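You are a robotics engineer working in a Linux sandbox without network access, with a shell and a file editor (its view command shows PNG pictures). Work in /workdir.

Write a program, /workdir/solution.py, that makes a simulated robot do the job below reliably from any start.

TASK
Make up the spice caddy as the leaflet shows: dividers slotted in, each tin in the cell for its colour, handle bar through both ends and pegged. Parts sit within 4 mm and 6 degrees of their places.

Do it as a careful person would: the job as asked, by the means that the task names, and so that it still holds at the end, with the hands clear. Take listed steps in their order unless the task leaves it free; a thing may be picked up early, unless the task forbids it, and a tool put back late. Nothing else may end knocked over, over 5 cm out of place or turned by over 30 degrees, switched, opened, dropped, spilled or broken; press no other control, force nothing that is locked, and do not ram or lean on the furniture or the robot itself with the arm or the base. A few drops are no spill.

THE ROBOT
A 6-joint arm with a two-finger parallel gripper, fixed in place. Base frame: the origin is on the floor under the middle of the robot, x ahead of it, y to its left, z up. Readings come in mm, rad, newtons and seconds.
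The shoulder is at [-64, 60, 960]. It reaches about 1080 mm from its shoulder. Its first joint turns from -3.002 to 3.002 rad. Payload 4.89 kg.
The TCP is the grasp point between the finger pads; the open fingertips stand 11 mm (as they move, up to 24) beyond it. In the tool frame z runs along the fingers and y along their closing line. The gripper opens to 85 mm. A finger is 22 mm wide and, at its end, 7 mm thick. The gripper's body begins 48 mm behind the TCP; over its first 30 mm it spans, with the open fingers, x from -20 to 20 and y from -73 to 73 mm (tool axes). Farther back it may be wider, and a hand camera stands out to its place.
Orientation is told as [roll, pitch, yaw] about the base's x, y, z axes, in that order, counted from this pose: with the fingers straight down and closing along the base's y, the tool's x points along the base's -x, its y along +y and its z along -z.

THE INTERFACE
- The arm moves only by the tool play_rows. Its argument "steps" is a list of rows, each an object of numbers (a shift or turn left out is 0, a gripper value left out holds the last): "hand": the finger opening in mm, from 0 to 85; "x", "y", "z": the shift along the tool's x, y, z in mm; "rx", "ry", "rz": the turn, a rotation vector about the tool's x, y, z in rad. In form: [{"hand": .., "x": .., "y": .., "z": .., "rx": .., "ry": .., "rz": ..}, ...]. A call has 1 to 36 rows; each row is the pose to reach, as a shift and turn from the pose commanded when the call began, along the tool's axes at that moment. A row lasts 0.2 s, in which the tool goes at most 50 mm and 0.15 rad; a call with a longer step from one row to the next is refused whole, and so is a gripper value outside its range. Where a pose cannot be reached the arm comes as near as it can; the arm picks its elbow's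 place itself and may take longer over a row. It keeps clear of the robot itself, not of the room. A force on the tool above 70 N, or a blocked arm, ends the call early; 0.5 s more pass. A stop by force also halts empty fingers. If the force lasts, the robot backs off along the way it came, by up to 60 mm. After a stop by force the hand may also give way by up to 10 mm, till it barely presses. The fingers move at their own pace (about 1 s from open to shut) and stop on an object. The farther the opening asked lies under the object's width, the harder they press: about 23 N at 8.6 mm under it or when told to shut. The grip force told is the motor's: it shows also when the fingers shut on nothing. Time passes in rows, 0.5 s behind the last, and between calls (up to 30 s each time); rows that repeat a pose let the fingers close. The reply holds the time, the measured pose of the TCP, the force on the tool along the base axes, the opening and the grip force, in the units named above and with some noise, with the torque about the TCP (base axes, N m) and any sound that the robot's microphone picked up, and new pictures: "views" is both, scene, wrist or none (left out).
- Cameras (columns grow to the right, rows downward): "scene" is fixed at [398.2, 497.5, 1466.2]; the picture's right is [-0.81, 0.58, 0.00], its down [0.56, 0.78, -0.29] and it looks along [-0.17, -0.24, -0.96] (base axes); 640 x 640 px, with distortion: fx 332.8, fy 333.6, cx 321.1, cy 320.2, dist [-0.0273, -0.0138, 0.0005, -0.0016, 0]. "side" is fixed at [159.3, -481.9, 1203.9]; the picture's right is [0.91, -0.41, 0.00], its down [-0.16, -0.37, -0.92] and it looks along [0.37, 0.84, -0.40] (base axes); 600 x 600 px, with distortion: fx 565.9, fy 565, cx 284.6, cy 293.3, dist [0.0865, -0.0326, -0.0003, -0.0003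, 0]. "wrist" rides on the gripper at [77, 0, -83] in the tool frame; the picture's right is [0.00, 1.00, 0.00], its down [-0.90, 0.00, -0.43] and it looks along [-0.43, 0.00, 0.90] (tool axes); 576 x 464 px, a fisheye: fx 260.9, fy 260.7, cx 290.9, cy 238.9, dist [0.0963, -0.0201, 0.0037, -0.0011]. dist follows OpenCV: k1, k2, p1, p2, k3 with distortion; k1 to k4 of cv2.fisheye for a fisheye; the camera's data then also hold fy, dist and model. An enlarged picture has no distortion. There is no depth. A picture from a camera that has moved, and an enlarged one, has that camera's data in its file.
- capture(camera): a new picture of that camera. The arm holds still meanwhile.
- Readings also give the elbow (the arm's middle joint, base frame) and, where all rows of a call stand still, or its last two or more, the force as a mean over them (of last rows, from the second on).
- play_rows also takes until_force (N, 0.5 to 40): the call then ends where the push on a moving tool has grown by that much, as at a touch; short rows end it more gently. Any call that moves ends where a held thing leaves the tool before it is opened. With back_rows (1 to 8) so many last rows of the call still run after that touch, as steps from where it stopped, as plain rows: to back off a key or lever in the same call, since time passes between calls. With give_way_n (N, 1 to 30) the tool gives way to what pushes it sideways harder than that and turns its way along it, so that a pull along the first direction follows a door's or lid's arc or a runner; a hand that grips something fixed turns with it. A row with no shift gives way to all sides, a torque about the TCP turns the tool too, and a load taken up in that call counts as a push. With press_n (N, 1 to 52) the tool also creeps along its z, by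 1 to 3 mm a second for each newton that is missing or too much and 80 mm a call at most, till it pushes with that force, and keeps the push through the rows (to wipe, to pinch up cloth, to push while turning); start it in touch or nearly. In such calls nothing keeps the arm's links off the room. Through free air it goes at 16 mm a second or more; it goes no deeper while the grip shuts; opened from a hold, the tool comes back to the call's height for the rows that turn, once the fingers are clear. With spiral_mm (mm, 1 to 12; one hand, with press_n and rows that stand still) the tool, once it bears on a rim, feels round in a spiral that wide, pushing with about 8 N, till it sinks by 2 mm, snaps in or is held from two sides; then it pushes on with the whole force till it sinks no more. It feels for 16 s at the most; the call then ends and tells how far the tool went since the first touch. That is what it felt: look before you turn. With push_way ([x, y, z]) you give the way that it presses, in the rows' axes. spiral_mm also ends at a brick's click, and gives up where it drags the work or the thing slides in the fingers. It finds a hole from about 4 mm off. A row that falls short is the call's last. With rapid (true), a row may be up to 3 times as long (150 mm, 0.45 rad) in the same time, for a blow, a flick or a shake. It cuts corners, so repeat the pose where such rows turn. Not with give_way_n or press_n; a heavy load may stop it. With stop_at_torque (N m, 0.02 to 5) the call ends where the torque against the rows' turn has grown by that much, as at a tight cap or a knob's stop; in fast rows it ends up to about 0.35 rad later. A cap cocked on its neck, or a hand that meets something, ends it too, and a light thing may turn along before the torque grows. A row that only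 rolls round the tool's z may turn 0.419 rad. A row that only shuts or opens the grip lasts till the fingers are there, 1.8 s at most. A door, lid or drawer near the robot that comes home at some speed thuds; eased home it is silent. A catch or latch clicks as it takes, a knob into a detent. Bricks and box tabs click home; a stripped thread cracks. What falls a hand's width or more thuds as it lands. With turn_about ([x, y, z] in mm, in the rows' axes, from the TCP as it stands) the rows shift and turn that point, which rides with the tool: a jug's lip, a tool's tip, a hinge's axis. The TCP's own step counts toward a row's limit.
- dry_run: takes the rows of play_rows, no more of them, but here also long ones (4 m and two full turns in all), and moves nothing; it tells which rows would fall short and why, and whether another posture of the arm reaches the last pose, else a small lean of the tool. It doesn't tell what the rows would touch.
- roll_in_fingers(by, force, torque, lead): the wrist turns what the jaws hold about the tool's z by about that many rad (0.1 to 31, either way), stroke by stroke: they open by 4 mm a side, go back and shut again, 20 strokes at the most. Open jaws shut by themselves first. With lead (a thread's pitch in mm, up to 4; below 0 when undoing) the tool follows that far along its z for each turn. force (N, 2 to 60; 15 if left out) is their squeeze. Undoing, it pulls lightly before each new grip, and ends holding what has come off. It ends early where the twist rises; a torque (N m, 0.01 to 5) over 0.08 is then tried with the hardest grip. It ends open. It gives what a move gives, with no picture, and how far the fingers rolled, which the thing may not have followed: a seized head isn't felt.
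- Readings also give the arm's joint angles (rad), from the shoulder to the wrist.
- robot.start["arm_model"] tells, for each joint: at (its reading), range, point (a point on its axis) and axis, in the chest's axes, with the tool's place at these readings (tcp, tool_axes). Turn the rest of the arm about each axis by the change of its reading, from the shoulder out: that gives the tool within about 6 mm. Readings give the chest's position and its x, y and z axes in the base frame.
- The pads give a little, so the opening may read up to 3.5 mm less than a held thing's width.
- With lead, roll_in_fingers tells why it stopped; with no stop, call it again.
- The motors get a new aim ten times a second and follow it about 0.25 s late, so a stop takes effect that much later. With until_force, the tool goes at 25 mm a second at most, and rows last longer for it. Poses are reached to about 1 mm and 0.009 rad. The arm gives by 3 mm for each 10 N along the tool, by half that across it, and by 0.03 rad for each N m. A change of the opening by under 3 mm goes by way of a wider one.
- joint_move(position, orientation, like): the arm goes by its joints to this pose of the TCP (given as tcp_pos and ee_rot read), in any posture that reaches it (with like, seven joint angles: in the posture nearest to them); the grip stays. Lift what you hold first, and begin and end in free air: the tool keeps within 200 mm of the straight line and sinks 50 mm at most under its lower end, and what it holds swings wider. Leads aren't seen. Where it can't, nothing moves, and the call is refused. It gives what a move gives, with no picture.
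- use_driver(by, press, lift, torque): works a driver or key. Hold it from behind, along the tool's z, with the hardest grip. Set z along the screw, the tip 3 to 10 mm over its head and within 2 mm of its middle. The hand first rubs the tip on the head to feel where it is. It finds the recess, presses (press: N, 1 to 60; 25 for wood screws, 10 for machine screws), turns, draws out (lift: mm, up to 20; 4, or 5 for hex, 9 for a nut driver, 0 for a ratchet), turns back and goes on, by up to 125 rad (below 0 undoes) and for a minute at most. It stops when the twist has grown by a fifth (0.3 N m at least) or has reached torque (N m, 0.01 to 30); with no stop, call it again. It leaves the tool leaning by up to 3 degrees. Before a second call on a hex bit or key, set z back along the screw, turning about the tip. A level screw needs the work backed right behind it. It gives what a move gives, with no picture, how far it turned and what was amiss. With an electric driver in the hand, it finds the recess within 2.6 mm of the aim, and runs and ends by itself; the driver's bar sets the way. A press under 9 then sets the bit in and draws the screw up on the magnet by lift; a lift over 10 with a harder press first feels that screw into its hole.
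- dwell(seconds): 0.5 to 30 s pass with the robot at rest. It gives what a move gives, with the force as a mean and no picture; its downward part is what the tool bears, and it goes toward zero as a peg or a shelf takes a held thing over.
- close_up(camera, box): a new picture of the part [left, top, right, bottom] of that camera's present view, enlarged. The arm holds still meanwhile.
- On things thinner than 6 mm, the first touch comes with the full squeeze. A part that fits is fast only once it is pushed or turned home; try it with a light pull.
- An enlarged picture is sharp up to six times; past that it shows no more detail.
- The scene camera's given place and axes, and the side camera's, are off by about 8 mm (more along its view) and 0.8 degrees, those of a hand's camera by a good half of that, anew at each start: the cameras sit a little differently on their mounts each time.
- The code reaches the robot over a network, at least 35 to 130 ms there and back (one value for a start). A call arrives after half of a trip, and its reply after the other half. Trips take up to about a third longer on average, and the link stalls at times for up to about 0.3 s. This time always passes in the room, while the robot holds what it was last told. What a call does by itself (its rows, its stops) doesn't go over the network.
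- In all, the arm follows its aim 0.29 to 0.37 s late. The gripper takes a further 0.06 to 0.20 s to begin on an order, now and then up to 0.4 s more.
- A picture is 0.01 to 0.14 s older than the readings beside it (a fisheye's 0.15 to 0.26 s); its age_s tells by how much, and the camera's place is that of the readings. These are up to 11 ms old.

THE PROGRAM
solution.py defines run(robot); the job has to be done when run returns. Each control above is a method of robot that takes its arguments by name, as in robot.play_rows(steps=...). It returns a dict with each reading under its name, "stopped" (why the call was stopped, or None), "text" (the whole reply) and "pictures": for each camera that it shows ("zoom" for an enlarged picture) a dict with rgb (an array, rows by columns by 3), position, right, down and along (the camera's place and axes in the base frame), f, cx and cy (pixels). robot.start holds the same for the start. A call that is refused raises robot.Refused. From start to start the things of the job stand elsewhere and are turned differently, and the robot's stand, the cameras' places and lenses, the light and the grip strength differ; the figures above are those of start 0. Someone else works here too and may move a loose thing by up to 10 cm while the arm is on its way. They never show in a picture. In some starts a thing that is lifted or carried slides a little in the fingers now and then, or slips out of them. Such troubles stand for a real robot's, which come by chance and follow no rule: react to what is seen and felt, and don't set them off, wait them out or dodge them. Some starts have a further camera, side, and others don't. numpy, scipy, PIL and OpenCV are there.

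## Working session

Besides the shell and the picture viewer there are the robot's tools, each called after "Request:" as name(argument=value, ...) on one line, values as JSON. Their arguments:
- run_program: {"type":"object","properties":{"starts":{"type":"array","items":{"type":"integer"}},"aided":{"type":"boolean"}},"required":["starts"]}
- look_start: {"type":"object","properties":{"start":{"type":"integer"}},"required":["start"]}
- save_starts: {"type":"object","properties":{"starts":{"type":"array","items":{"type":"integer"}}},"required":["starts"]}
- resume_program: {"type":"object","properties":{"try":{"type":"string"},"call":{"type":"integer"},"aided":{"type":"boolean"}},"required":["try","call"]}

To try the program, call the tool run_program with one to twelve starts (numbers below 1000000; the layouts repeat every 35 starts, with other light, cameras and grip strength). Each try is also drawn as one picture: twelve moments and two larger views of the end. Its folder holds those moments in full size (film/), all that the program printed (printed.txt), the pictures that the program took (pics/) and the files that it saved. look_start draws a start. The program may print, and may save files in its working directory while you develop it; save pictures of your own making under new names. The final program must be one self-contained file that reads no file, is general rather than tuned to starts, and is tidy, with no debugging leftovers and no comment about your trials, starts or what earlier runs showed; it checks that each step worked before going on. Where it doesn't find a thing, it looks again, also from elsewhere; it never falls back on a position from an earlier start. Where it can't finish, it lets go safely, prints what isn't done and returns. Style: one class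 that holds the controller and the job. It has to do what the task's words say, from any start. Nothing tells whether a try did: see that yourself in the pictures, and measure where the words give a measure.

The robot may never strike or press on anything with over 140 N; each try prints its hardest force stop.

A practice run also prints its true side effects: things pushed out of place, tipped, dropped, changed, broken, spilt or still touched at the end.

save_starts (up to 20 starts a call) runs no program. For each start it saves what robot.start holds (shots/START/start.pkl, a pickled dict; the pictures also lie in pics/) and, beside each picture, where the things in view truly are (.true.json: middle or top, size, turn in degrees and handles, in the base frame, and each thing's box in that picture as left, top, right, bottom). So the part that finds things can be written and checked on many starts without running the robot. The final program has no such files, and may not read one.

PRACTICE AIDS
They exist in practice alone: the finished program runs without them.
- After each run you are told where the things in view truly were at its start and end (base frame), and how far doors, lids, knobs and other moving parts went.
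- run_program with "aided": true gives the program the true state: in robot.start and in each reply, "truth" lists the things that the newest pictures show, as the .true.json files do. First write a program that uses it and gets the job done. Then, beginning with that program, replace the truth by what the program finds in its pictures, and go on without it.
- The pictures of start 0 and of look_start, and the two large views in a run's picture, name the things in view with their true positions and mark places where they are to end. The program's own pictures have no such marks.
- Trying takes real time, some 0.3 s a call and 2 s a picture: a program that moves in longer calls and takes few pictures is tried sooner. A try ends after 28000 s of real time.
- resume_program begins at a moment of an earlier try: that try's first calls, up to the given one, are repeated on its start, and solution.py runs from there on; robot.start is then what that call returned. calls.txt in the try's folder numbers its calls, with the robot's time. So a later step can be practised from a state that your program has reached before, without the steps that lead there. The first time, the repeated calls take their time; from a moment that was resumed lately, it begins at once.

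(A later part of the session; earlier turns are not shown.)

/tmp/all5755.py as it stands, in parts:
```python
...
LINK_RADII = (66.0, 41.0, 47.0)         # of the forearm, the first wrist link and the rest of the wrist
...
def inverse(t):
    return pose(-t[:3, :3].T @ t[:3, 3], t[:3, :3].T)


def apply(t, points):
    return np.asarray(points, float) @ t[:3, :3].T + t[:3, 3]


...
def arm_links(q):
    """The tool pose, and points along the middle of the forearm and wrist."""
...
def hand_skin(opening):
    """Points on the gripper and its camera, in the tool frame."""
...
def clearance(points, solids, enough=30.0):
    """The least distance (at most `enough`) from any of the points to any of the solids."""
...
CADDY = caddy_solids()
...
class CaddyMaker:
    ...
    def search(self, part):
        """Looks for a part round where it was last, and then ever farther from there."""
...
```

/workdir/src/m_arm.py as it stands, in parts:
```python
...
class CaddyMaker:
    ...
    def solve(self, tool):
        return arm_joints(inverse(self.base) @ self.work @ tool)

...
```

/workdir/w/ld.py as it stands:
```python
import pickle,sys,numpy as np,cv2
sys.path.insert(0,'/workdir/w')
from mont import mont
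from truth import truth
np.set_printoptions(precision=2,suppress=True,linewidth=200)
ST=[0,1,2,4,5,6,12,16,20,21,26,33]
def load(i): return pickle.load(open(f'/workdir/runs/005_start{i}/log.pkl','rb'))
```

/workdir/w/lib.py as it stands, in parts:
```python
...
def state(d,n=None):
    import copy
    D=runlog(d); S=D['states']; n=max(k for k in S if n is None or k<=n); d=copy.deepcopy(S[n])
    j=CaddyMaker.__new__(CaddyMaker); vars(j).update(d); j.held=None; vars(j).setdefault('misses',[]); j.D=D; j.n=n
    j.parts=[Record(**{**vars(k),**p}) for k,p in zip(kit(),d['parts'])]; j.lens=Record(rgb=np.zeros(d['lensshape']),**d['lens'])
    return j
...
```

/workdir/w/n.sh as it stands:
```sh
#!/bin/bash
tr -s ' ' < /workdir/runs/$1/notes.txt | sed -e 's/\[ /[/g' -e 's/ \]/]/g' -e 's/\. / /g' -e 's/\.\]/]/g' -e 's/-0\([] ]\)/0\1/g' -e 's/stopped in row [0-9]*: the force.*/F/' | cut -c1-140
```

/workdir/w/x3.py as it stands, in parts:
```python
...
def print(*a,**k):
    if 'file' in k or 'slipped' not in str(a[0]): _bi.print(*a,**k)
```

Request:
run_program(starts=[73,74,78,79,81,83,84,85,87,88])

```text
start 73: the program ran to its end; ended at 950 s after 432 calls; force stops 0; side effects: none; picture: runs/024_start73/film.png
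truly, at the start (base frame, mm): short divider middle [530.0, 652.0, 768.0], turned 0.0 degrees; short divider middle [530.0, 698.0, 768.0], turned 0.0 degrees; short divider middle [530.0, 208.0, 768.0], turned 0.0 degrees; short divider middle [530.0, 162.0, 768.0], turned 0.0 degrees; long divider middle [540.0, 430.0, 768.0], turned -90.0 degrees; black spice tin middle [772.0, 739.0, 790.0], turned 69.0 degrees; green spice tin middle [639.0, 101.0, 790.0], turned 2.0 degrees; pink spice tin middle [691.0, 835.0, 780.0], turned 69.0 degrees; white spice tin middle [557.0, 103.0, 790.0], turned -18.0 degrees; blue spice tin middle [770.0, 1.0, 761.0], turned -176.0 degrees; red spice tin middle [693.0, 163.0, 790.0], turned -168.0 degrees; yellow spice tin middle [686.0, 641.0, 790.0], turned 102.0 degrees; purple spice tin middle [576.0, 35.0, 780.0], turned 162.0 degrees; orange spice tin middle [437.0, 752.0, 780.0], turned 119.0 degrees; teal spice tin middle [615.0, 823.0, 780.0], turned -159.0 degrees; handle bar middle [488.0, 430.0, 768.0], turned -90.0 degrees
truly, at the end (base frame, mm): short divider middle [660.0, 401.0, 786.0], turned 0.0 degrees; short divider middle [660.0, 459.0, 786.0], turned 0.0 degrees; short divider middle [660.0, 343.0, 786.0], turned 0.0 degrees; short divider middle [660.0, 517.0, 786.0], turned 0.0 degrees; long divider middle [660.0, 431.0, 786.0], turned -90.0 degrees; black spice tin middle [691.0, 547.0, 808.0], turned 126.0 degrees; green spice tin middle [689.0, 489.0, 808.0], turned 57.0 degrees; pink spice tin middle [691.0, 430.0, 808.0], turned 38.0 degrees; white spice tin middle [690.0, 372.0, 808.0], turned 42.0 degrees; blue spice tin middle [691.0, 313.0, 808.0], turned -157.0 degrees; red spice tin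 middle [630.0, 547.0, 808.0], turned -108.0 degrees; yellow spice tin middle [631.0, 489.0, 808.0], turned 48.0 degrees; purple spice tin middle [630.0, 428.0, 808.0], turned -138.0 degrees; orange spice tin middle [630.0, 373.0, 808.0], turned 17.0 degrees; teal spice tin middle [630.0, 314.0, 808.0], turned -160.0 degrees; handle bar middle [660.0, 432.0, 889.0], turned 90.0 degrees
short divider 3: it slipped out of the fingers
black tin: it slipped out of the fingers
green tin: it slipped out of the fingers
teal tin: it slipped out of the fingers
handle bar: it slipped out of the fingers
left peg: no way to take it was found
left peg: no way to take it was found
Stopped: a peg could not be fitted
Not in place: left peg
calls 432 real 948 cpu 145
[]

start 74: the program ran to its end; ended at 920 s after 459 calls; force stops 0; side effects: none; picture: runs/024_start74/film.png
truly, at the start (base frame, mm): short divider middle [580.0, 552.0, 768.0], turned 0.0 degrees; short divider middle [580.0, 598.0, 768.0], turned 0.0 degrees; short divider middle [580.0, 108.0, 768.0], turned 0.0 degrees; short divider middle [580.0, 62.0, 768.0], turned 0.0 degrees; long divider middle [590.0, 330.0, 768.0], turned -90.0 degrees; black spice tin middle [451.0, 476.0, 761.0], turned 87.0 degrees; green spice tin middle [727.0, 75.0, 790.0], turned 127.0 degrees; pink spice tin middle [718.0, 556.0, 790.0], turned 128.0 degrees; white spice tin middle [713.0, -83.0, 780.0], turned -20.0 degrees; blue spice tin middle [801.0, -105.0, 761.0], turned -176.0 degrees; red spice tin middle [821.0, 198.0, 790.0], turned -68.0 degrees; yellow spice tin middle [865.0, 691.0, 780.0], turned 75.0 degrees; purple spice tin middle [641.0, -102.0, 762.0], turned 5.0 degrees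; orange spice tin middle [462.0, 645.0, 780.0], turned -32.0 degrees; teal spice tin middle [763.0, 766.0, 761.0], turned -1.0 degrees; handle bar middle [484.0, 160.0, 748.0], turned 87.0 degrees
truly, at the end (base frame, mm): short divider middle [710.0, 359.0, 786.0], turned 0.0 degrees; short divider middle [711.0, 417.0, 786.0], turned 0.0 degrees; short divider middle [710.0, 301.0, 786.0], turned 0.0 degrees; short divider middle [710.0, 243.0, 786.0], turned 0.0 degrees; long divider middle [711.0, 330.0, 786.0], turned -90.0 degrees; black spice tin middle [739.0, 446.0, 808.0], turned 23.0 degrees; green spice tin middle [740.0, 389.0, 808.0], turned -179.0 degrees; pink spice tin middle [741.0, 330.0, 808.0], turned 133.0 degrees; white spice tin middle [741.0, 272.0, 808.0], turned 36.0 degrees; blue spice tin middle [740.0, 213.0, 808.0], turned -156.0 degrees; red spice tin middle [680.0, 446.0, 808.0], turned -1.0 degrees; yellow spice tin middle [681.0, 388.0, 808.0], turned 74.0 degrees; purple spice tin middle [681.0, 331.0, 808.0], turned 81.0 degrees; orange spice tin middle [681.0, 272.0, 808.0], turned -31.0 degrees; teal spice tin middle [679.0, 214.0, 808.0], turned -94.0 degrees; handle bar middle [709.0, 329.0, 889.0], turned 90.0 degrees
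short divider 2: it slipped out of the fingers
white tin: it slipped out of the fingers
The caddy is made up.
calls 459 real 902 cpu 110
[]

start 78: the program ran to its end; ended at 691 s after 335 calls; force stops 0; side effects: none; picture: runs/024_start78/film.png
truly, at the start (base frame, mm): short divider middle [630.0, 52.0, 768.0], turned 0.0 degrees; short divider middle [630.0, 98.0, 768.0], turned 0.0 degrees; short divider middle [630.0, -392.0, 768.0], turned 0.0 degrees; short divider middle [630.0, -438.0, 768.0], turned 0.0 degrees; long divider middle [640.0, -170.0, 768.0], turned -90.0 degrees; black spice tin middle [927.0, 81.0, 780.0], turned -103.0 degrees; green spice tin middle [777.0, -513.0, 790.0], turned -66.0 degrees; pink spice tin middle [840.0, 48.0, 790.0], turned -85.0 degrees; white spice tin middle [516.0, -490.0, 780.0], turned -14.0 degrees; blue spice tin middle [944.0, -445.0, 780.0], turned 8.0 degrees; red spice tin middle [830.0, -420.0, 790.0], turned -98.0 degrees; yellow spice tin middle [514.0, 96.0, 780.0], turned 174.0 degrees; purple spice tin middle [615.0, -559.0, 780.0], turned 157.0 degrees; orange spice tin middle [750.0, 225.0, 780.0], turned -95.0 degrees; teal spice tin middle [697.0, 156.0, 790.0], turned 67.0 degrees; handle bar middle [588.0, -170.0, 768.0], turned -90.0 degrees
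truly, at the end (base frame, mm): short divider middle [760.0, -141.0, 786.0], turned 0.0 degrees; short divider middle [760.0, -83.0, 786.0], turned 0.0 degrees; short divider middle [760.0, -257.0, 786.0], turned 0.0 degrees; short divider middle [760.0, -199.0, 786.0], turned 0.0 degrees; long divider middle [760.0, -171.0, 786.0], turned -90.0 degrees; black spice tin middle [790.0, -54.0, 808.0], turned -176.0 degrees; green spice tin middle [790.0, -112.0, 808.0], turned -72.0 degrees; pink spice tin middle [791.0, -170.0, 808.0], turned -133.0 degrees; white spice tin middle [790.0, -229.0, 808.0], turned -2.0 degrees; blue spice tin middle [790.0, -287.0, 808.0], turned -40.0 degrees; red spice tin middle [730.0, -54.0, 808.0], turned -2.0 degrees; yellow spice tin middle [730.0, -112.0, 808.0], turned 132.0 degrees; purple spice tin middle [731.0, -170.0, 808.0], turned 162.0 degrees; orange spice tin middle [731.0, -228.0, 808.0], turned -149.0 degrees; teal spice tin middle [730.0, -287.0, 808.0], turned 7.0 degrees; handle bar middle [760.0, -171.0, 889.0], turned 90.0 degrees
The caddy is made up.
calls 335 real 740 cpu 73
[]

start 79: the program ran to its end; ended at 814 s after 425 calls; force stops 0; side effects: none; picture: runs/024_start79/film.png
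truly, at the start (base frame, mm): short divider middle [580.0, 552.0, 768.0], turned 0.0 degrees; short divider middle [580.0, 598.0, 768.0], turned 0.0 degrees; short divider middle [580.0, 108.0, 768.0], turned 0.0 degrees; short divider middle [580.0, 62.0, 768.0], turned 0.0 degrees; long divider middle [590.0, 330.0, 768.0], turned -90.0 degrees; black spice tin middle [868.0, 660.0, 780.0], turned -17.0 degrees; green spice tin middle [879.0, -5.0, 780.0], turned -32.0 degrees; pink spice tin middle [468.0, 753.0, 762.0], turned 32.0 degrees; white spice tin middle [717.0, 42.0, 790.0], turned 46.0 degrees; blue spice tin middle [760.0, 121.0, 790.0], turned 38.0 degrees; red spice tin middle [478.0, -27.0, 780.0], turned -25.0 degrees; yellow spice tin middle [745.0, 548.0, 790.0], turned -168.0 degrees; purple spice tin middle [792.0, -8.0, 790.0], turned -89.0 degrees; orange spice tin middle [468.0, 626.0, 780.0], turned 24.0 degrees; teal spice tin middle [731.0, 732.0, 780.0], turned -122.0 degrees; handle bar middle [538.0, 330.0, 768.0], turned -90.0 degrees
truly, at the end (base frame, mm): short divider middle [710.0, 359.0, 786.0], turned 0.0 degrees; short divider middle [710.0, 417.0, 786.0], turned 0.0 degrees; short divider middle [710.0, 243.0, 786.0], turned 0.0 degrees; short divider middle [710.0, 302.0, 786.0], turned 0.0 degrees; long divider middle [710.0, 330.0, 786.0], turned -90.0 degrees; black spice tin middle [741.0, 447.0, 808.0], turned 19.0 degrees; green spice tin middle [740.0, 388.0, 808.0], turned 29.0 degrees; pink spice tin middle [741.0, 330.0, 808.0], turned -9.0 degrees; white spice tin middle [741.0, 272.0, 808.0], turned 101.0 degrees; blue spice tin middle [741.0, 214.0, 808.0], turned 44.0 degrees; red spice tin middle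 [680.0, 447.0, 808.0], turned 60.0 degrees; yellow spice tin middle [682.0, 388.0, 808.0], turned 138.0 degrees; purple spice tin middle [681.0, 331.0, 808.0], turned -29.0 degrees; orange spice tin middle [681.0, 272.0, 808.0], turned 24.0 degrees; teal spice tin middle [681.0, 212.0, 808.0], turned 142.0 degrees; handle bar middle [710.0, 330.0, 889.0], turned 90.0 degrees
The caddy is made up.
calls 425 real 834 cpu 80
[]

start 81: the program ran to its end; ended at 359 s after 129 calls; force stops 1, the hardest at 80 N; side effects: none; picture: runs/024_start81/film.png
truly, at the start (base frame, mm): short divider middle [553.0, -267.0, 768.0], turned -45.0 degrees; short divider middle [585.0, -235.0, 768.0], turned -45.0 degrees; short divider middle [239.0, -581.0, 768.0], turned -45.0 degrees; short divider middle [206.0, -614.0, 768.0], turned -45.0 degrees; long divider middle [403.0, -431.0, 768.0], turned -135.0 degrees; black spice tin middle [852.0, -423.0, 761.0], turned 44.0 degrees; green spice tin middle [568.0, -600.0, 790.0], turned 133.0 degrees; pink spice tin middle [756.0, -206.0, 780.0], turned -3.0 degrees; white spice tin middle [205.0, -472.0, 780.0], turned -51.0 degrees; blue spice tin middle [175.0, -697.0, 790.0], turned -25.0 degrees; red spice tin middle [284.0, -709.0, 790.0], turned 43.0 degrees; yellow spice tin middle [748.0, -344.0, 790.0], turned 110.0 degrees; purple spice tin middle [278.0, -813.0, 790.0], turned -158.0 degrees; orange spice tin middle [651.0, -102.0, 780.0], turned -130.0 degrees; teal spice tin middle [703.0, -163.0, 780.0], turned -44.0 degrees; handle bar middle [366.0, -395.0, 768.0], turned -135.0 degrees
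truly, at the end (base frame, mm): short divider middle [571.0, -243.0, 761.0], turned -45.0 degrees; short divider middle [588.0, -232.0, 768.0], turned -45.0 degrees; short divider middle [457.0, -556.0, 786.0], turned 136.0 degrees; short divider middle [208.0, -613.0, 768.0], turned -45.0 degrees; long divider middle [404.0, -430.0, 768.0], turned -135.0 degrees; black spice tin middle [852.0, -423.0, 761.0], turned 44.0 degrees; green spice tin middle [570.0, -599.0, 790.0], turned 133.0 degrees; pink spice tin middle [756.0, -206.0, 780.0], turned -3.0 degrees; white spice tin middle [205.0, -472.0, 780.0], turned -51.0 degrees; blue spice tin middle [176.0, -695.0, 790.0], turned -25.0 degrees; red spice tin middle [285.0, -708.0, 790.0], turned 43.0 degrees; yellow spice tin middle [749.0, -342.0, 790.0], turned 110.0 degrees; purple spice tin middle [279.0, -811.0, 790.0], turned -158.0 degrees; orange spice tin middle [651.0, -102.0, 780.0], turned -130.0 degrees; teal spice tin middle [703.0, -163.0, 780.0], turned -44.0 degrees; handle bar middle [367.0, -394.0, 768.0], turned -135.0 degrees
short divider 1: the fingers met something on their way to it
short divider 1: it is no longer where it was
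short divider 1: the fingers met something on their way to it
short divider 1: the fingers met something on their way to it
short divider 1: the fingers met something on their way to it
short divider 2: no way to take it was found
short divider 3: no way to take it was found
short divider 4: no way to take it was found
short divider 2: no way to take it was found
short divider 3: no way to take it was found
short divider 4: no way to take it was found
Stopped: a short divider could not be fitted
Not in place: short divider 2, short divider 3, short divider 4, long divider, black tin, green tin, pink tin, white tin, blue tin, red tin, yellow tin, purple tin, orange tin, teal tin, handle bar, right peg, left peg
calls 129 real 498 cpu 125
[]

start 83: the program ran to its end; ended at 999 s after 443 calls; force stops 0; side effects: none; picture: runs/024_start83/film.png
truly, at the start (base frame, mm): short divider middle [580.0, 602.0, 768.0], turned 0.0 degrees; short divider middle [580.0, 648.0, 768.0], turned 0.0 degrees; short divider middle [580.0, 158.0, 768.0], turned 0.0 degrees; short divider middle [580.0, 112.0, 768.0], turned 0.0 degrees; long divider middle [590.0, 380.0, 768.0], turned -90.0 degrees; black spice tin middle [808.0, 628.0, 790.0], turned -30.0 degrees; green spice tin middle [695.0, 44.0, 790.0], turned -11.0 degrees; pink spice tin middle [828.0, 714.0, 790.0], turned -42.0 degrees; white spice tin middle [812.0, -54.0, 761.0], turned -5.0 degrees; blue spice tin middle [890.0, 106.0, 780.0], turned 134.0 degrees; red spice tin middle [487.0, 246.0, 780.0], turned 67.0 degrees; yellow spice tin middle [691.0, 798.0, 780.0], turned 99.0 degrees; purple spice tin middle [815.0, 119.0, 790.0], turned 104.0 degrees; orange spice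 tin middle [616.0, 783.0, 780.0], turned 21.0 degrees; teal spice tin middle [540.0, 765.0, 780.0], turned 35.0 degrees; handle bar middle [538.0, 380.0, 768.0], turned -90.0 degrees
truly, at the end (base frame, mm): short divider middle [710.0, 409.0, 786.0], turned 0.0 degrees; short divider middle [710.0, 467.0, 786.0], turned 0.0 degrees; short divider middle [710.0, 351.0, 786.0], turned 0.0 degrees; short divider middle [710.0, 294.0, 786.0], turned 0.0 degrees; long divider middle [711.0, 381.0, 786.0], turned -90.0 degrees; black spice tin middle [740.0, 496.0, 808.0], turned 24.0 degrees; green spice tin middle [740.0, 440.0, 808.0], turned 43.0 degrees; pink spice tin middle [741.0, 385.0, 808.0], turned -30.0 degrees; white spice tin middle [741.0, 322.0, 808.0], turned 52.0 degrees; blue spice tin middle [740.0, 265.0, 808.0], turned -148.0 degrees; red spice tin middle [680.0, 497.0, 808.0], turned 116.0 degrees; yellow spice tin middle [681.0, 439.0, 808.0], turned 98.0 degrees; purple spice tin middle [681.0, 380.0, 808.0], turned 56.0 degrees; orange spice tin middle [680.0, 322.0, 808.0], turned 27.0 degrees; teal spice tin middle [679.0, 264.0, 808.0], turned -72.0 degrees; handle bar middle [711.0, 381.0, 889.0], turned 90.0 degrees
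yellow tin: it slipped out of the fingers
yellow tin: the fingers met something on their way to it
yellow tin: the fingers met something on their way to it
yellow tin: the fingers met something on their way to it
yellow tin: the fingers met something on their way to it
yellow tin: the fingers met something on their way to it
yellow tin: the fingers met something on their way to it
left peg: it slipped out of the fingers
The caddy is made up.
calls 443 real 984 cpu 151
[]

start 84: the program ran to its end; ended at 799 s after 381 calls; force stops 0; side effects: none; picture: runs/024_start84/film.png
truly, at the start (base frame, mm): short divider middle [430.0, 652.0, 768.0], turned 0.0 degrees; short divider middle [430.0, 698.0, 768.0], turned 0.0 degrees; short divider middle [430.0, 208.0, 768.0], turned 0.0 degrees; short divider middle [430.0, 162.0, 768.0], turned 0.0 degrees; long divider middle [440.0, 430.0, 768.0], turned -90.0 degrees; black spice tin middle [564.0, 753.0, 790.0], turned 152.0 degrees; green spice tin middle [469.0, 111.0, 790.0], turned -58.0 degrees; pink spice tin middle [641.0, 866.0, 761.0], turned 172.0 degrees; white spice tin middle [328.0, 93.0, 780.0], turned -68.0 degrees; blue spice tin middle [482.0, 20.0, 780.0], turned 56.0 degrees; red spice tin middle [638.0, 153.0, 790.0], turned -2.0 degrees; yellow spice tin middle [747.0, 707.0, 780.0], turned -128.0 degrees; purple spice tin middle [681.0, 85.0, 790.0], turned -41.0 degrees; orange spice tin middle [491.0, 850.0, 780.0], turned 91.0 degrees; teal spice tin middle [570.0, 660.0, 790.0], turned -104.0 degrees; handle bar middle [325.0, 382.0, 748.0], turned -97.0 degrees
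truly, at the end (base frame, mm): short divider middle [560.0, 343.0, 786.0], turned 0.0 degrees; short divider middle [560.0, 518.0, 786.0], turned 0.0 degrees; short divider middle [560.0, 460.0, 786.0], turned 0.0 degrees; short divider middle [559.0, 401.0, 786.0], turned 0.0 degrees; long divider middle [560.0, 430.0, 786.0], turned -90.0 degrees; black spice tin middle [590.0, 546.0, 808.0], turned -178.0 degrees; green spice tin middle [591.0, 489.0, 808.0], turned -4.0 degrees; pink spice tin middle [590.0, 432.0, 808.0], turned 137.0 degrees; white spice tin middle [590.0, 373.0, 808.0], turned -14.0 degrees; blue spice tin middle [590.0, 315.0, 808.0], turned 152.0 degrees; red spice tin middle [531.0, 546.0, 808.0], turned -21.0 degrees; yellow spice tin middle [531.0, 488.0, 808.0], turned -119.0 degrees; purple spice tin middle [531.0, 430.0, 808.0], turned 13.0 degrees; orange spice tin middle [530.0, 372.0, 808.0], turned 82.0 degrees; teal spice tin middle [530.0, 314.0, 808.0], turned 155.0 degrees; handle bar middle [560.0, 432.0, 889.0], turned -90.0 degrees
red tin: it is no longer where it was
handle bar: it slipped out of the fingers
The caddy is made up.
calls 381 real 819 cpu 98
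[]

start 85: the program ran to its end; ended at 1040 s after 540 calls; force stops 0; side effects: none; picture: runs/024_start85/film.png
truly, at the start (base frame, mm): short divider middle [530.0, 452.0, 768.0], turned 0.0 degrees; short divider middle [530.0, 498.0, 768.0], turned 0.0 degrees; short divider middle [530.0, 8.0, 768.0], turned 0.0 degrees; short divider middle [530.0, -38.0, 768.0], turned 0.0 degrees; long divider middle [540.0, 230.0, 768.0], turned -90.0 degrees; black spice tin middle [443.0, 613.0, 780.0], turned -179.0 degrees; green spice tin middle [468.0, -167.0, 780.0], turned 137.0 degrees; pink spice tin middle [632.0, 471.0, 790.0], turned -71.0 degrees; white spice tin middle [838.0, -44.0, 780.0], turned 148.0 degrees; blue spice tin middle [690.0, 34.0, 790.0], turned -177.0 degrees; red spice tin middle [592.0, -164.0, 780.0], turned 6.0 degrees; yellow spice tin middle [523.0, 626.0, 780.0], turned -72.0 degrees; purple spice tin middle [648.0, -48.0, 790.0], turned -156.0 degrees; orange spice tin middle [767.0, 480.0, 790.0], turned -147.0 degrees; teal spice tin middle [845.0, 557.0, 761.0], turned 89.0 degrees; handle bar middle [488.0, 230.0, 768.0], turned -90.0 degrees
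truly, at the end (base frame, mm): short divider middle [660.0, 143.0, 786.0], turned 0.0 degrees; short divider middle [660.0, 317.0, 786.0], turned 0.0 degrees; short divider middle [660.0, 201.0, 786.0], turned 0.0 degrees; short divider middle [660.0, 259.0, 786.0], turned 0.0 degrees; long divider middle [659.0, 230.0, 786.0], turned 90.0 degrees; black spice tin middle [690.0, 347.0, 808.0], turned 54.0 degrees; green spice tin middle [690.0, 289.0, 808.0], turned -134.0 degrees; pink spice tin middle [690.0, 231.0, 808.0], turned -107.0 degrees; white spice tin middle [691.0, 171.0, 808.0], turned -125.0 degrees; blue spice tin middle [691.0, 114.0, 808.0], turned -21.0 degrees; red spice tin middle [631.0, 347.0, 808.0], turned 94.0 degrees; yellow spice tin middle [631.0, 288.0, 808.0], turned -66.0 degrees; purple spice tin middle [631.0, 230.0, 808.0], turned -90.0 degrees; orange spice tin middle [630.0, 172.0, 808.0], turned 140.0 degrees; teal spice tin middle [629.0, 114.0, 808.0], turned -39.0 degrees; handle bar middle [660.0, 228.0, 889.0], turned -90.0 degrees
pink tin: the fingers did not close on it as planned
white tin: it slipped out of the fingers
left peg: it slipped out of the fingers
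left peg: it slipped out of the fingers
The caddy is made up.
calls 540 real 1038 cpu 120
[]

start 87: the program ran to its end; ended at 1791 s after 637 calls; force stops 1, the hardest at 70 N; side effects: none; picture: runs/024_start87/film.png
truly, at the start (base frame, mm): short divider middle [553.0, -267.0, 768.0], turned -45.0 degrees; short divider middle [585.0, -235.0, 768.0], turned -45.0 degrees; short divider middle [239.0, -581.0, 768.0], turned -45.0 degrees; short divider middle [206.0, -614.0, 768.0], turned -45.0 degrees; long divider middle [403.0, -431.0, 768.0], turned -135.0 degrees; black spice tin middle [769.0, -221.0, 780.0], turned -20.0 degrees; green spice tin middle [197.0, -782.0, 780.0], turned -86.0 degrees; pink spice tin middle [763.0, -364.0, 790.0], turned 49.0 degrees; white spice tin middle [55.0, -624.0, 780.0], turned 148.0 degrees; blue spice tin middle [412.0, -740.0, 790.0], turned 78.0 degrees; red spice tin middle [113.0, -697.0, 780.0], turned 174.0 degrees; yellow spice tin middle [696.0, -112.0, 761.0], turned 132.0 degrees; purple spice tin middle [263.0, -882.0, 761.0], turned -45.0 degrees; orange spice tin middle [538.0, -139.0, 780.0], turned -51.0 degrees; teal spice tin middle [605.0, -561.0, 790.0], turned 127.0 degrees; handle bar middle [366.0, -395.0, 768.0], turned -135.0 degrees
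truly, at the end (base frame, mm): short divider middle [581.0, -240.0, 768.0], turned -44.0 degrees; short divider middle [613.0, -207.0, 768.0], turned -44.0 degrees; short divider middle [275.0, -562.0, 768.0], turned -43.0 degrees; short divider middle [246.0, -599.0, 768.0], turned -44.0 degrees; long divider middle [435.0, -407.0, 768.0], turned -134.0 degrees; black spice tin middle [781.0, -210.0, 780.0], turned -18.0 degrees; green spice tin middle [197.0, -782.0, 780.0], turned -86.0 degrees; pink spice tin middle [794.0, -331.0, 790.0], turned 51.0 degrees; white spice tin middle [55.0, -624.0, 780.0], turned 148.0 degrees; blue spice tin middle [455.0, -725.0, 790.0], turned 79.0 degrees; red spice tin middle [113.0, -697.0, 780.0], turned 174.0 degrees; yellow spice tin middle [699.0, -107.0, 761.0], turned 136.0 degrees; purple spice tin middle [263.0, -882.0, 761.0], turned -45.0 degrees; orange spice tin middle [538.0, -139.0, 780.0], turned -51.0 degrees; teal spice tin middle [639.0, -533.0, 790.0], turned 129.0 degrees; handle bar middle [350.0, -358.0, 760.0], turned -100.0 degrees
fingers met something on their way to it
short divider 2: the fingers met something on their way to it
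short divider 2: the fingers met something on their way to it
short divider 2: the fingers met something on their way to it
short divider 2: the fingers met something on their way to it
short divider 3: the fingers met something on their way to it
short divider 3: the fingers met something on their way to it
short divider 3: the fingers met something on their way to it
short divider 3: the fingers met something on their way to it
short divider 3: the fingers met something on their way to it
short divider 3: the fingers met something on their way to it
short divider 3: the fingers met something on their way to it
short divider 3: the fingers met something on their way to it
short divider 3: the fingers met something on their way to it
short divider 3: the fingers met something on their way to it
short divider 3: the fingers met something on their way to it
short divider 3: the fingers met something on their way to it
short divider 3: the fingers met something on their way to it
short divider 3: the fingers met something on their way to it
short divider 4: the fingers met something on their way to it
short divider 4: the fingers met something on their way to it
short divider 4: the fingers met something on their way to it
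short divider 4: the fingers met something on their way to it
short divider 4: the fingers met something on their way to it
short divider 4: the fingers met something on their way to it
short divider 4: the fingers met something on their way to it
short divider 4: no way to take it was found
short divider 1: no way to take it was found
short divider 2: the fingers met something on their way to it
short divider 2: the fingers met something on their way to it
short divider 2: the fingers met something on their way to it
short divider 2: the fingers met something on their way to it
short divider 2: no way to take it was found
short divider 3: no way to take it was found
short divider 4: the fingers met something on their way to it
short divider 4: the fingers met something on their way to it
short divider 4: no way to take it was found
Stopped: a short divider could not be fitted
Not in place: short divider 1, short divider 2, short divider 3, short divider 4, long divider, black tin, green tin, pink tin, white tin, blue tin, red tin, yellow tin, purple tin, orange tin, teal tin, handle bar, right peg, left peg
calls 637 real 1718 cpu 645
[]

start 88: the program ran to its end; ended at 769 s after 380 calls; force stops 0; side effects: none; picture: runs/024_start88/film.png
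truly, at the start (base frame, mm): short divider middle [480.0, 702.0, 768.0], turned 0.0 degrees; short divider middle [480.0, 748.0, 768.0], turned 0.0 degrees; short divider middle [480.0, 258.0, 768.0], turned 0.0 degrees; short divider middle [480.0, 212.0, 768.0], turned 0.0 degrees; long divider middle [490.0, 480.0, 768.0], turned -90.0 degrees; black spice tin middle [372.0, 840.0, 780.0], turned 105.0 degrees; green spice tin middle [533.0, 146.0, 790.0], turned -36.0 degrees; pink spice tin middle [607.0, 709.0, 790.0], turned 97.0 degrees; white spice tin middle [749.0, 59.0, 761.0], turned 9.0 degrees; blue spice tin middle [688.0, 274.0, 790.0], turned -106.0 degrees; red spice tin middle [720.0, 474.0, 790.0], turned 75.0 degrees; yellow spice tin middle [680.0, 828.0, 790.0], turned -151.0 degrees; purple spice tin middle [419.0, 90.0, 780.0], turned -83.0 degrees; orange spice tin middle [511.0, 909.0, 761.0], turned -174.0 degrees; teal spice tin middle [772.0, 763.0, 780.0], turned -112.0 degrees; handle bar middle [438.0, 480.0, 768.0], turned -90.0 degrees
truly, at the end (base frame, mm): short divider middle [610.0, 509.0, 786.0], turned 0.0 degrees; short divider middle [609.0, 567.0, 786.0], turned 0.0 degrees; short divider middle [610.0, 393.0, 786.0], turned 0.0 degrees; short divider middle [610.0, 451.0, 786.0], turned 0.0 degrees; long divider middle [609.0, 481.0, 786.0], turned -90.0 degrees; black spice tin middle [641.0, 595.0, 808.0], turned 123.0 degrees; green spice tin middle [640.0, 538.0, 808.0], turned 12.0 degrees; pink spice tin middle [641.0, 480.0, 808.0], turned 96.0 degrees; white spice tin middle [642.0, 423.0, 808.0], turned 164.0 degrees; blue spice tin middle [641.0, 364.0, 808.0], turned -16.0 degrees; red spice tin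 middle [580.0, 596.0, 808.0], turned 111.0 degrees; yellow spice tin middle [581.0, 539.0, 808.0], turned -157.0 degrees; purple spice tin middle [581.0, 480.0, 808.0], turned -29.0 degrees; orange spice tin middle [580.0, 423.0, 808.0], turned -9.0 degrees; teal spice tin middle [580.0, 365.0, 808.0], turned -51.0 degrees; handle bar middle [610.0, 481.0, 889.0], turned 90.0 degrees
The caddy is made up.
calls 380 real 772 cpu 79
[]
```

```bash
cd /workdir; w/n.sh 024_start81 | grep -v found | head -30; echo; w/n.sh 024_start87 | grep -v found | head -20; head -12 runs/024_start87/printed.txt; echo; w/n.sh 024_start73 | tail -22; cat w/lib.py
```

```text
[51] calib [488.7 -516 748.4 0.4 -1.7 -785.5] [-5 -2.4 4.4 1.1 -1.1 1.9] 0.87
[51] plan short divider 1 7.3 hold [-24.6 0 18.5 0 -840 0] 21 to 0 [0 -87 36]
[53] measure short divider 1 [0.6 1.1 -0.5] [5.5 1.3 1.2] 0.94 1
[56] lose short divider 1 the fingers met something on their way to it
[56] TROUBLE short divider 1 the fingers met something on their way to it
[56] search short divider 1 [-129.5 -267.1 17.8]
[62] caddy [4.4 3.9 -0.1 0 0 25.4] 0.35
[62] measure short divider 2 [0.1 2 0.7] [10.9 1.2 0.1] 0.88 3
[62] measure white tin [0.2 0.1 0.4] [0.9 0.5 2.2] 0.82 3
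[62] measure blue tin [0.4 2.2 0.5] [1.4 2 -1.1] 0.85 3
[62] measure red tin [0.2 1.9 0.3] [0.9 -4 0.1] 0.88 3
[62] measure right peg [0.1 0.3 -0.3] [9.7 11.2 0.1] 0.9 2
[62] plan short divider 1 6.8 hold [-24.6 0 18.5 0 -840 0] 21 to 0 [0 -87 36]
[64] measure short divider 1 [-0.1 0.3 0] [-0.1 0 -1.8] 0.38 1
[64] lose short divider 1 it is no longer where it was
[64] TROUBLE short divider 1 it is no longer where it was
[70] caddy [3.8 36.6 0.3 0 0 22.7] 0.87
[70] search short divider 1 [-130.3 222.5 17.5]
[76] caddy [4.2 37.3 -0.2 0 0 24.7] 0.87
[76] measure short divider 4 [0.1 0.9 0.9] [19.4 -0.7 2.4] 0.84 3
[76] measure pink tin [0 0 -0.1] [1.8 -1 -0.1] 0.83 3
[76] measure orange tin [-0.1 -0.3 0] [0.8 -1.7 0.2] 0.88 2
[76] measure teal tin [0 0 0.1] [3 -2.1 -0.7] 0.88 3
[76] plan short divider 1 8.1 hold [-24.6 0 18.5 0 -840 0] 21 to 0 [6.3 -49.7 35.8]
[78] measure short divider 1 [0 0 0] [0 0 0] 0.0 1
[81] lose short divider 1 the fingers met something on their way to it
[81] TROUBLE short divider 1 the fingers met something on their way to it
[81] search short divider 1 [-130.1 223.7 18.1]
[87] caddy [3.9 37 0.1 0 0 22.7] 0.83
[87] measure short divider 4 [0.6 0.2 0.1] [44.4 -1.7 -1.1] 0.56 3

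[51] calib [488.5 -516.9 748.8 -0.3 -2.7 -785.2] [-1.5 0.9 -1.1 -0.4 7.1 4.9] 0.88
[51] plan short divider 1 7.3 hold [-24.6 0 18.5 0 -840 0] 21 to 0 [0 -87 36]
[53] measure short divider 1 [1.4 0.6 -0.2] [-0.8 -0.3 -3.9] 0.94 1
[56] lose short divider 1 the fingers met something on their way to it
[56] TROUBLE short divider 1 the fingers met something on their way to it
[56] search short divider 1 [-129.2 -267.4 18.1]
[62] caddy [1.9 20.5 0.3 0 0 5] 0.84
[62] measure short divider 2 [0.2 1.2 -0.1] [9 0.4 0] 0.86 3
[62] measure white tin [0.4 -0.3 0.6] [1.9 0.1 -4] 0.82 3
[62] measure blue tin [0.4 1 0] [2.4 16 -0.3] 0.84 2
[62] measure red tin [0.2 -0.2 0.3] [0.2 -6.6 -1.1] 0.89 2
[62] measure right peg [0 0.9 0.4] [11.1 -13.1 0.1] 0.91 2
[62] plan short divider 1 7.8 hold [-24.6 0 18.5 0 -840 0] 21 to 0 [2.3 -66.5 36.3]
[64] measure short divider 1 [-0.5 0.1 0.2] [2.6 0.9 -0.5] 0.91 1
[67] lose short divider 1 the fingers met something on their way to it
[67] TROUBLE short divider 1 the fingers met something on their way to it
[67] search short divider 1 [-130.6 -267 18.4]
[73] caddy [4.8 27 -0.1 0 0 21.2] 0.32
[73] measure short divider 2 [-0.2 0.5 -0.7] [1.5 -0.2 0.1] 0.86 3
[73] measure green tin [0.7 -0.7 -1.5] [2.5 6.1 -1.3] 0.87 2
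short divider 1: the fingers met something on their way to it
short divider 1: the fingers met something on their way to it
short divider 1: the fingers met something on their way to it
short divider 1: it is no longer where it was
short divider 1: the fingers met something on their way to it
short divider 1: the fingers met something on their way to it
short divider 1: it is no longer where it was
short divider 1: the fingers met something on their way to it
short divider 1: it is no longer where it was
short divider 1: a move was stopped: stopped in row 4: the force on the tool passed its limit at 70 N (the readings are from after the stop); the commanded pose is now the measured one
short divider 1: the fingers did not close on it as planned
short divider 1: the fingers met something on their way to it

[408] draw 152.99398608972587 0.07027780047164987
[410] measure handle bar [0.5 0.5 0] [0.2 0 0] 0.89 1
[412] grasp handle bar [0.1 1 1.3 2.1 -1.8 -1.7] 16.0 [1 -1 0.1]
[413] guide [-0.9 -0.4 0 -2.1 -3 0.1] [-0.6 -2.2 2.4] True
[416] measure handle bar [0.4 0.4 -0.1] [-1.6 -0.1 0.1] 0.88 1
[416] seated? handle bar [-0.5 -0.8 -0.1] [-0.1 0.1]
[416] plan right peg 5.4 hold [-4 0 19.3 0 0 0] 30 to 0 [0.8 -170.9 156.3]
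[418] measure right peg [0.1 0.2 0.1] [-0.6 0.3 -0.1] 0.86 1
[420] grasp right peg [-0.2 0.3 1.1 0.6 -1.2 -1] 13.5 [-0.4 0.7 0.4]
[423] in hand right peg 0.58 slid [-0.1 2] 0.51 13.5
[423] loose [0.1 -0.1 -1.2 0 15 0] 0.62 
[424] caddy [0.6 0.9 -0.2 0 0 -4.1] 0.93
[425] guide [-0.3 -0.6 -1.4 3.4 0.6 2.1] [-1 0.5 1.4] True
[426] in hand right peg 0.54 slid [0 2] 0.51 13.5
[426] loose [0.3 -0.1 -1.4 0 18.9 0] 0.64 TAKEN 
[427] caddy [0.5 0.9 -0.1 0 0 -3.5] 0.93
[428] guide [0.2 1.4 1.1 -1.8 1.4 1.3] [-0.3 -0.8 1.1] False
[431] measure right peg [-1 1.3 0.2] [-0.6 -0.6 0] 0.85 1
[431] seated? right peg [-0.2 0.9 0.2] [0 0]
[431] TROUBLE left peg no way to take it was found
[431] TROUBLE left peg no way to take it was found
[431] STOPPED a peg could not be fitted
import os; os.environ['OPENBLAS_NUM_THREADS']='1'
import glob,time
from ld import *
import os
_s=''.join(open(f).read() for f in sorted(glob.glob('/workdir/src/[a-z]_*.py'))); _f='/tmp/all%d.py'%os.getpid(); open(_f,'w').write(_s); exec(compile(_s,_f,'exec'))
def twork(i):
    T,O,R,a=truth(i); return pose(O+R@[120,0,0],R)
def draw(v,P,k=2,im=None,col=(0,255,0)):
    if im is None: im=cv2.resize((v.rgb[...,::-1]*255).astype(np.uint8),None,fx=k,fy=k,interpolation=cv2.INTER_CUBIC)
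    for u in (project(v,P)+.5)*k-.5:
        if abs(u).max()<5000: cv2.circle(im,(int(round(u[0]*4)),int(round(u[1]*4))),4,col,-1,cv2.LINE_AA,2)
    return im
def wv(c,w=85):
    v=make_view(c); mask_hand(v,w,np.eye(4),6); return v
def six(t): return np.r_[t[:3,3],rotvec(t[:3,:3])*1000]
def survey(i,names=('survey','high')):
    C=pickle.load(open('/workdir/w/calib.pkl','rb')); w,m=C[i]; V=[]
    for l in load(i)['log']:
        if l['name'] in names:
            v=make_view(l['pic']); mask_hand(v,85,m,3); v.pose=inverse(w)@v.told@m; V.append(v)
    T=[dict(t,p=apply(inverse(w),t['centre'])) for t in truth(i)[0]]
    return V,T
def runlog(d):
    d='/workdir/runs/'+d; D=pickle.load(open(d+'/log.pkl','rb'))
    F=iter([f for f in sorted(glob.glob(d+'/pics/*.png'),key=lambda f:int(f.split('/')[-1].split('_')[0])) if '/000_' not in f])
    for n,kw,o in D['log']:
        for k,c in o['pictures'].items(): c['file']=next(F,None)
    return D
def withrgb(c): return dict(c,rgb=cv2.imread(c['file'])[...,::-1])
SV=['006_start2']+['007_start%d'%i for i in (1,21,33,26,4,16,20)]
def zsurvey(d,n=25):
    D=runlog(d); w,m=pickle.load(open(f'/workdir/runs/{d}/calib.pkl','rb')); V=[]
    for _,kw,o in D['log']:
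        for c in o['pictures'].values():
            if len(V)<n: v=make_view(withrgb(c)); mask_hand(v,85,m,3); v.pose=inverse(w)@v.told@m; V.append(v)
    T=[dict(t,p=apply(inverse(w),t['centre'])) for t in truth(int(d.split('start')[1]))[0]]
    return V[1:],T
np.set_printoptions(precision=1,suppress=True,linewidth=200)
def note(*a): print(*a)
def state(d,n=None):
    import copy
    D=runlog(d); S=D['states']; n=max(k for k in S if n is None or k<=n); d=copy.deepcopy(S[n])
    j=CaddyMaker.__new__(CaddyMaker); vars(j).update(d); j.held=None; vars(j).setdefault('misses',[]); j.D=D; j.n=n
    j.parts=[Record(**{**vars(k),**p}) for k,p in zip(kit(),d['parts'])]; j.lens=Record(rgb=np.zeros(d['lensshape']),**d['lens'])
    return j
def viewat(j,n):
    """view of call n (1-based count as in notes)"""
    o=j.D['log'][n-1][2]; v=make_view(withrgb(list(o['pictures'].values())[0])); v.pose=inverse(j.work)@v.told@j.mount; v.cast=j.cast
    w=[x[2]['gripper_width'] for x in j.D['log'][:n] if 'gripper_width' in x[2]][-1]; mask_hand(v,min(max(w,0),85),j.mount,2.5); return v
def P(j,name): return next(p for p in j.parts if name in p.name)
```

View /workdir/runs/024_start87/film.png

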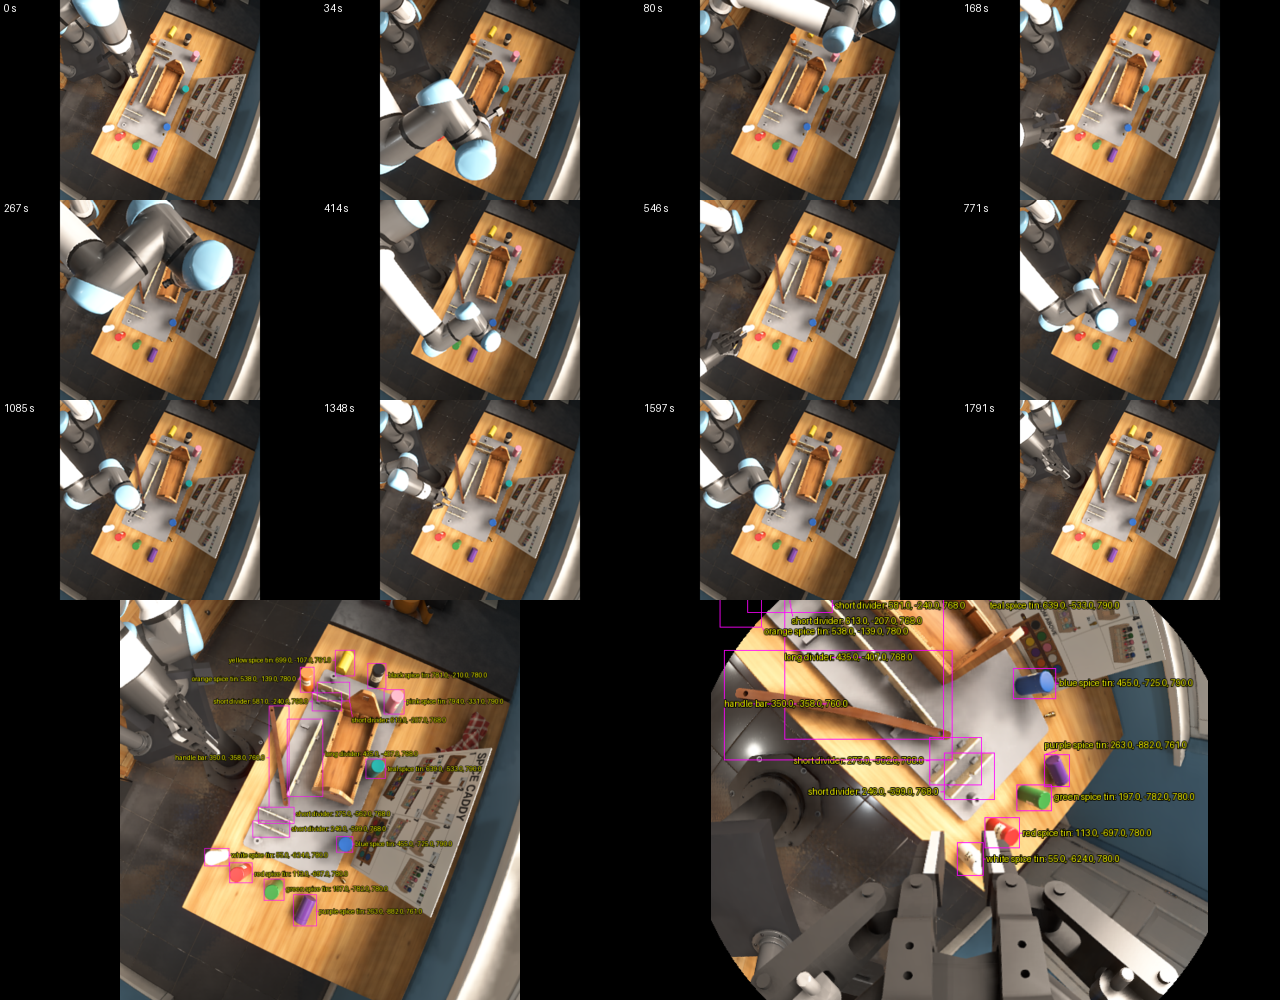

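```bash
cd /workdir/w; cat > t30.py <<'E'
from lib import *
for d in ('024_start81','024_start87'):
    j=state(d,51); L=j.D['log']
    print(d, 'base in work', apply(inverse(j.work),j.base[:3,3]))
    for n in range(50,57):
        name,kw,o=L[n-1]
        if 'tcp_pos' not in o: continue
        j.reply=o; q=j.joints
        np.set_printoptions(precision=2)
        tool,sp=arm_links(q); O=inverse(j.work)@j.base
        print(n,name,j.tool[:3,3].round(0),q,'model',j.solve(j.tool),o['force'],str(o['stopped'])[:80],[round(clearance(apply(O,s),CADDY,300)-r) for s,r in zip(sp,LINK_RADII)],round(clearance(apply(O@tool,hand_skin(21)),CADDY,300)))
    print(L[53][2]['text'][:900])
E
python3 t30.py
```

```text
024_start81 base in work [-667.7   61.9  212.4]
50 play_rows [-192.  217.  208.] [-1.02  0.16  1.93  1.72  1.02  1.14] model [-1.02  0.16  1.93  1.71  1.02  1.14] [0.5, -0.1, 0.1] None [234, 259, 195] 126
52 play_rows [-218. -251.  112.] [-1.94  0.33  2.33  2.94  0.91 -1.21] model [-1.94  0.33  2.33  2.95  0.91 -1.2 ] [-0.5, 0.5, 0.4] None [234, 259, 253] 147
54 play_rows [-217. -250.  111.] [-1.93  0.34  2.33  2.95  0.91 -1.2 ] model [-1.93  0.33  2.33  2.95  0.91 -1.2 ] [0.1, -0.1, 0.1] None [234, 259, 253] 146
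55 play_rows [-217. -250.  111.] [-1.93  0.34  2.33  2.95  0.91 -1.2 ] model [-1.93  0.33  2.33  2.95  0.91 -1.2 ] [-0.8, -0.3, -0.3] None [234, 259, 253] 146
56 play_rows [-238. -246.  142.] [-1.96  0.19  2.33  2.74  0.93 -1.3 ] model [-1.96  0.19  2.33  2.74  0.94 -1.3 ] [0.2, -0.6, 0.3] None [234, 259, 253] 163
time: 133.5
tcp_pos: [157.5, -540.0, 858.1]
ee_rot: [-0.064, -0.709, -0.611]
force: [0.1, -0.1, 0.1]
moment: [0.0, -0.01, 0.02]
gripper_width: 21.0
grip_force: 0.0
joint angles: [-1.934, 0.335, 0.0, 2.327, 2.948, 0.909, -1.201]
elbow: [16.3, -134.1, 1361.5]
out of reach, approached as far as the arm can: row 1 (row 1: the arm would meet the robot's body; short by 5.0 mm and 0.0 rad)
joints allow a turn about the tool's z of: [4.189, -1.745]
chest position: [0.1, -0.0, 960.0]
chest axes: [[1.0, 0.0, 0.0], [0.0, 1.0, 0.0], [0.0, 0.0, 1.0]]
024_start87 base in work [-667.94   62.84  212.85]
50 play_rows [-189.  211.  208.] [-1.03  0.17  1.92  1.71  1.02  1.14] model [-1.03  0.17  1.92  1.71  1.02  1.14] [0.1, 0.5, 0.3] None [234, 259, 194] 125
52 play_rows [-216. -251.  114.] [-1.93  0.33  2.32  2.93  0.91 -1.2 ] model [-1.93  0.33  2.32  2.93  0.91 -1.19] [0.5, -0.1, -0.2] None [234, 259, 253] 145
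54 play_rows [-216. -251.  114.] [-1.93  0.33  2.32  2.93  0.91 -1.19] model [-1.93  0.33  2.32  2.93  0.91 -1.19] [-0.2, -0.2, 0.0] None [234, 259, 253] 145
55 play_rows [-216. -251.  114.] [-1.93  0.33  2.32  2.93  0.91 -1.19] model [-1.93  0.33  2.32  2.93  0.91 -1.19] [-0.6, 0.0, -0.3] None [234, 259, 253] 145
56 play_rows [-239. -247.  145.] [-1.97  0.19  2.32  2.73  0.93 -1.3 ] model [-1.96  0.19  2.32  2.73  0.93 -1.3 ] [-0.1, -0.1, -0.7] None [234, 259, 253] 165
time: 130.8
tcp_pos: [157.3, -541.2, 860.4]
ee_rot: [-0.051, -0.71, -0.623]
force: [-0.2, -0.2, 0.0]
moment: [0.01, 0.01, -0.05]
gripper_width: 20.2
grip_force: 0.1
joint angles: [-1.934, 0.332, 0.0, 2.321, 2.932, 0.906, -1.194]
elbow: [17.4, -132.0, 1363.9]
out of reach, approached as far as the arm can: row 1 (row 1: the arm would meet the robot's body; short by 6.0 mm and 0.0 rad)
joints allow a turn about the tool's z of: [4.189, -1.745]
chest position: [0.0, 0.0, 960.0]
chest axes: [[1.0, 0.0, 0.0], [0.0, 1.0, 0.0], [0.0, 0.0, 1.0]]
```

```bash
cd /workdir/w; cat > t30.py <<'E'
from lib import *
import re
for d in sorted(glob.glob('/workdir/runs/024_*')):
    d=d.split('/')[-1]
    j=state(d,51); L=j.D['log']; c=0
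    for n,(name,kw,o) in enumerate(L,1):
        if 'text' not in o: continue
        for l in o['text'].split('\n'):
            if re.search('out of reach|touch|press|limit|blocked|sound',l) and 'grown' not in l and c<7:
                print(d[4:],n,l[:170]); c+=1
j=state('024_start81',51); L=j.D['log']
np.set_printoptions(precision=2)
for n in range(56,63):
        name,kw,o=L[n-1]
        if 'tcp_pos' not in o: continue
        j.reply=o; q=j.joints
        print(n,len(kw['steps']),j.tool[:3,3].round(0),q,'model',j.solve(j.tool),o['force'],str(o['stopped'])[:80])
E
python3 t30.py
```

```text
start81 8 out of reach, approached as far as the arm can: row 11 (row 11: the arm would meet the robot's body; short by 3.0 mm and 0.017 rad)
start81 52 out of reach, approached as far as the arm can: row 24 (row 24: the arm would meet the robot's body; short by 26.0 mm and 0.0 rad)
start81 54 out of reach, approached as far as the arm can: row 1 (row 1: the arm would meet the robot's body; short by 5.0 mm and 0.0 rad)
start81 56 out of reach, approached as far as the arm can: row 2 (row 2: the arm would meet the robot's body; short by 35.0 mm and 0.052 rad)
start81 59 out of reach, approached as far as the arm can: row 11 (row 11: the arm would meet the robot's body; short by 12.0 mm and 0.052 rad)
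start81 81 out of reach, approached as far as the arm can: row 2 (row 2: the arm would meet the robot's body; short by 10.0 mm and 0.017 rad)
start81 81 stopped in row 3: the force on the tool passed its limit at 80 N (the readings are from after the stop); the commanded pose is now the measured one
start87 8 out of reach, approached as far as the arm can: row 12 (row 12: the arm would meet the robot's body; short by 26.0 mm and 0.105 rad)
start87 52 out of reach, approached as far as the arm can: row 24 (row 24: the arm would meet the robot's body; short by 27.0 mm and 0.0 rad)
start87 54 out of reach, approached as far as the arm can: row 1 (row 1: the arm would meet the robot's body; short by 6.0 mm and 0.0 rad)
start87 56 out of reach, approached as far as the arm can: row 2 (row 2: the arm would meet the robot's body; short by 35.0 mm and 0.052 rad)
start87 59 out of reach, approached as far as the arm can: row 11 (row 11: the arm would meet the robot's body; short by 12.0 mm and 0.052 rad)
start87 70 out of reach, approached as far as the arm can: row 6 (row 6: the arm would meet the robot's body; short by 10.0 mm and 0.035 rad)
start87 78 out of reach, approached as far as the arm can: row 3 (row 3: the arm would meet the robot's body; short by 12.0 mm and 0.0 rad)
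56 10 [-238. -246.  142.] [-1.96  0.19  2.33  2.74  0.93 -1.3 ] model [-1.96  0.19  2.33  2.74  0.94 -1.3 ] [0.2, -0.6, 0.3] None
57 17 [ -52. -291.  296.] [-1.49  0.65  0.9   1.34  1.6   0.04] model [-1.48  0.66  0.89  1.34  1.6   0.05] [-0.3, 0.4, -1.3] None
59 14 [-199. -379.  254.] [-1.92  0.45  1.38  1.54  1.12  0.22] model [-1.92  0.46  1.38  1.53  1.12  0.22] [0.6, 0.6, 1.2] None
61 15 [-134. -154.  281.] [-1.3   0.13  1.82  2.18  1.82  0.13] model [-1.3   0.13  1.82  2.18  1.82  0.13] [0.1, 0.4, 0.4] None
```

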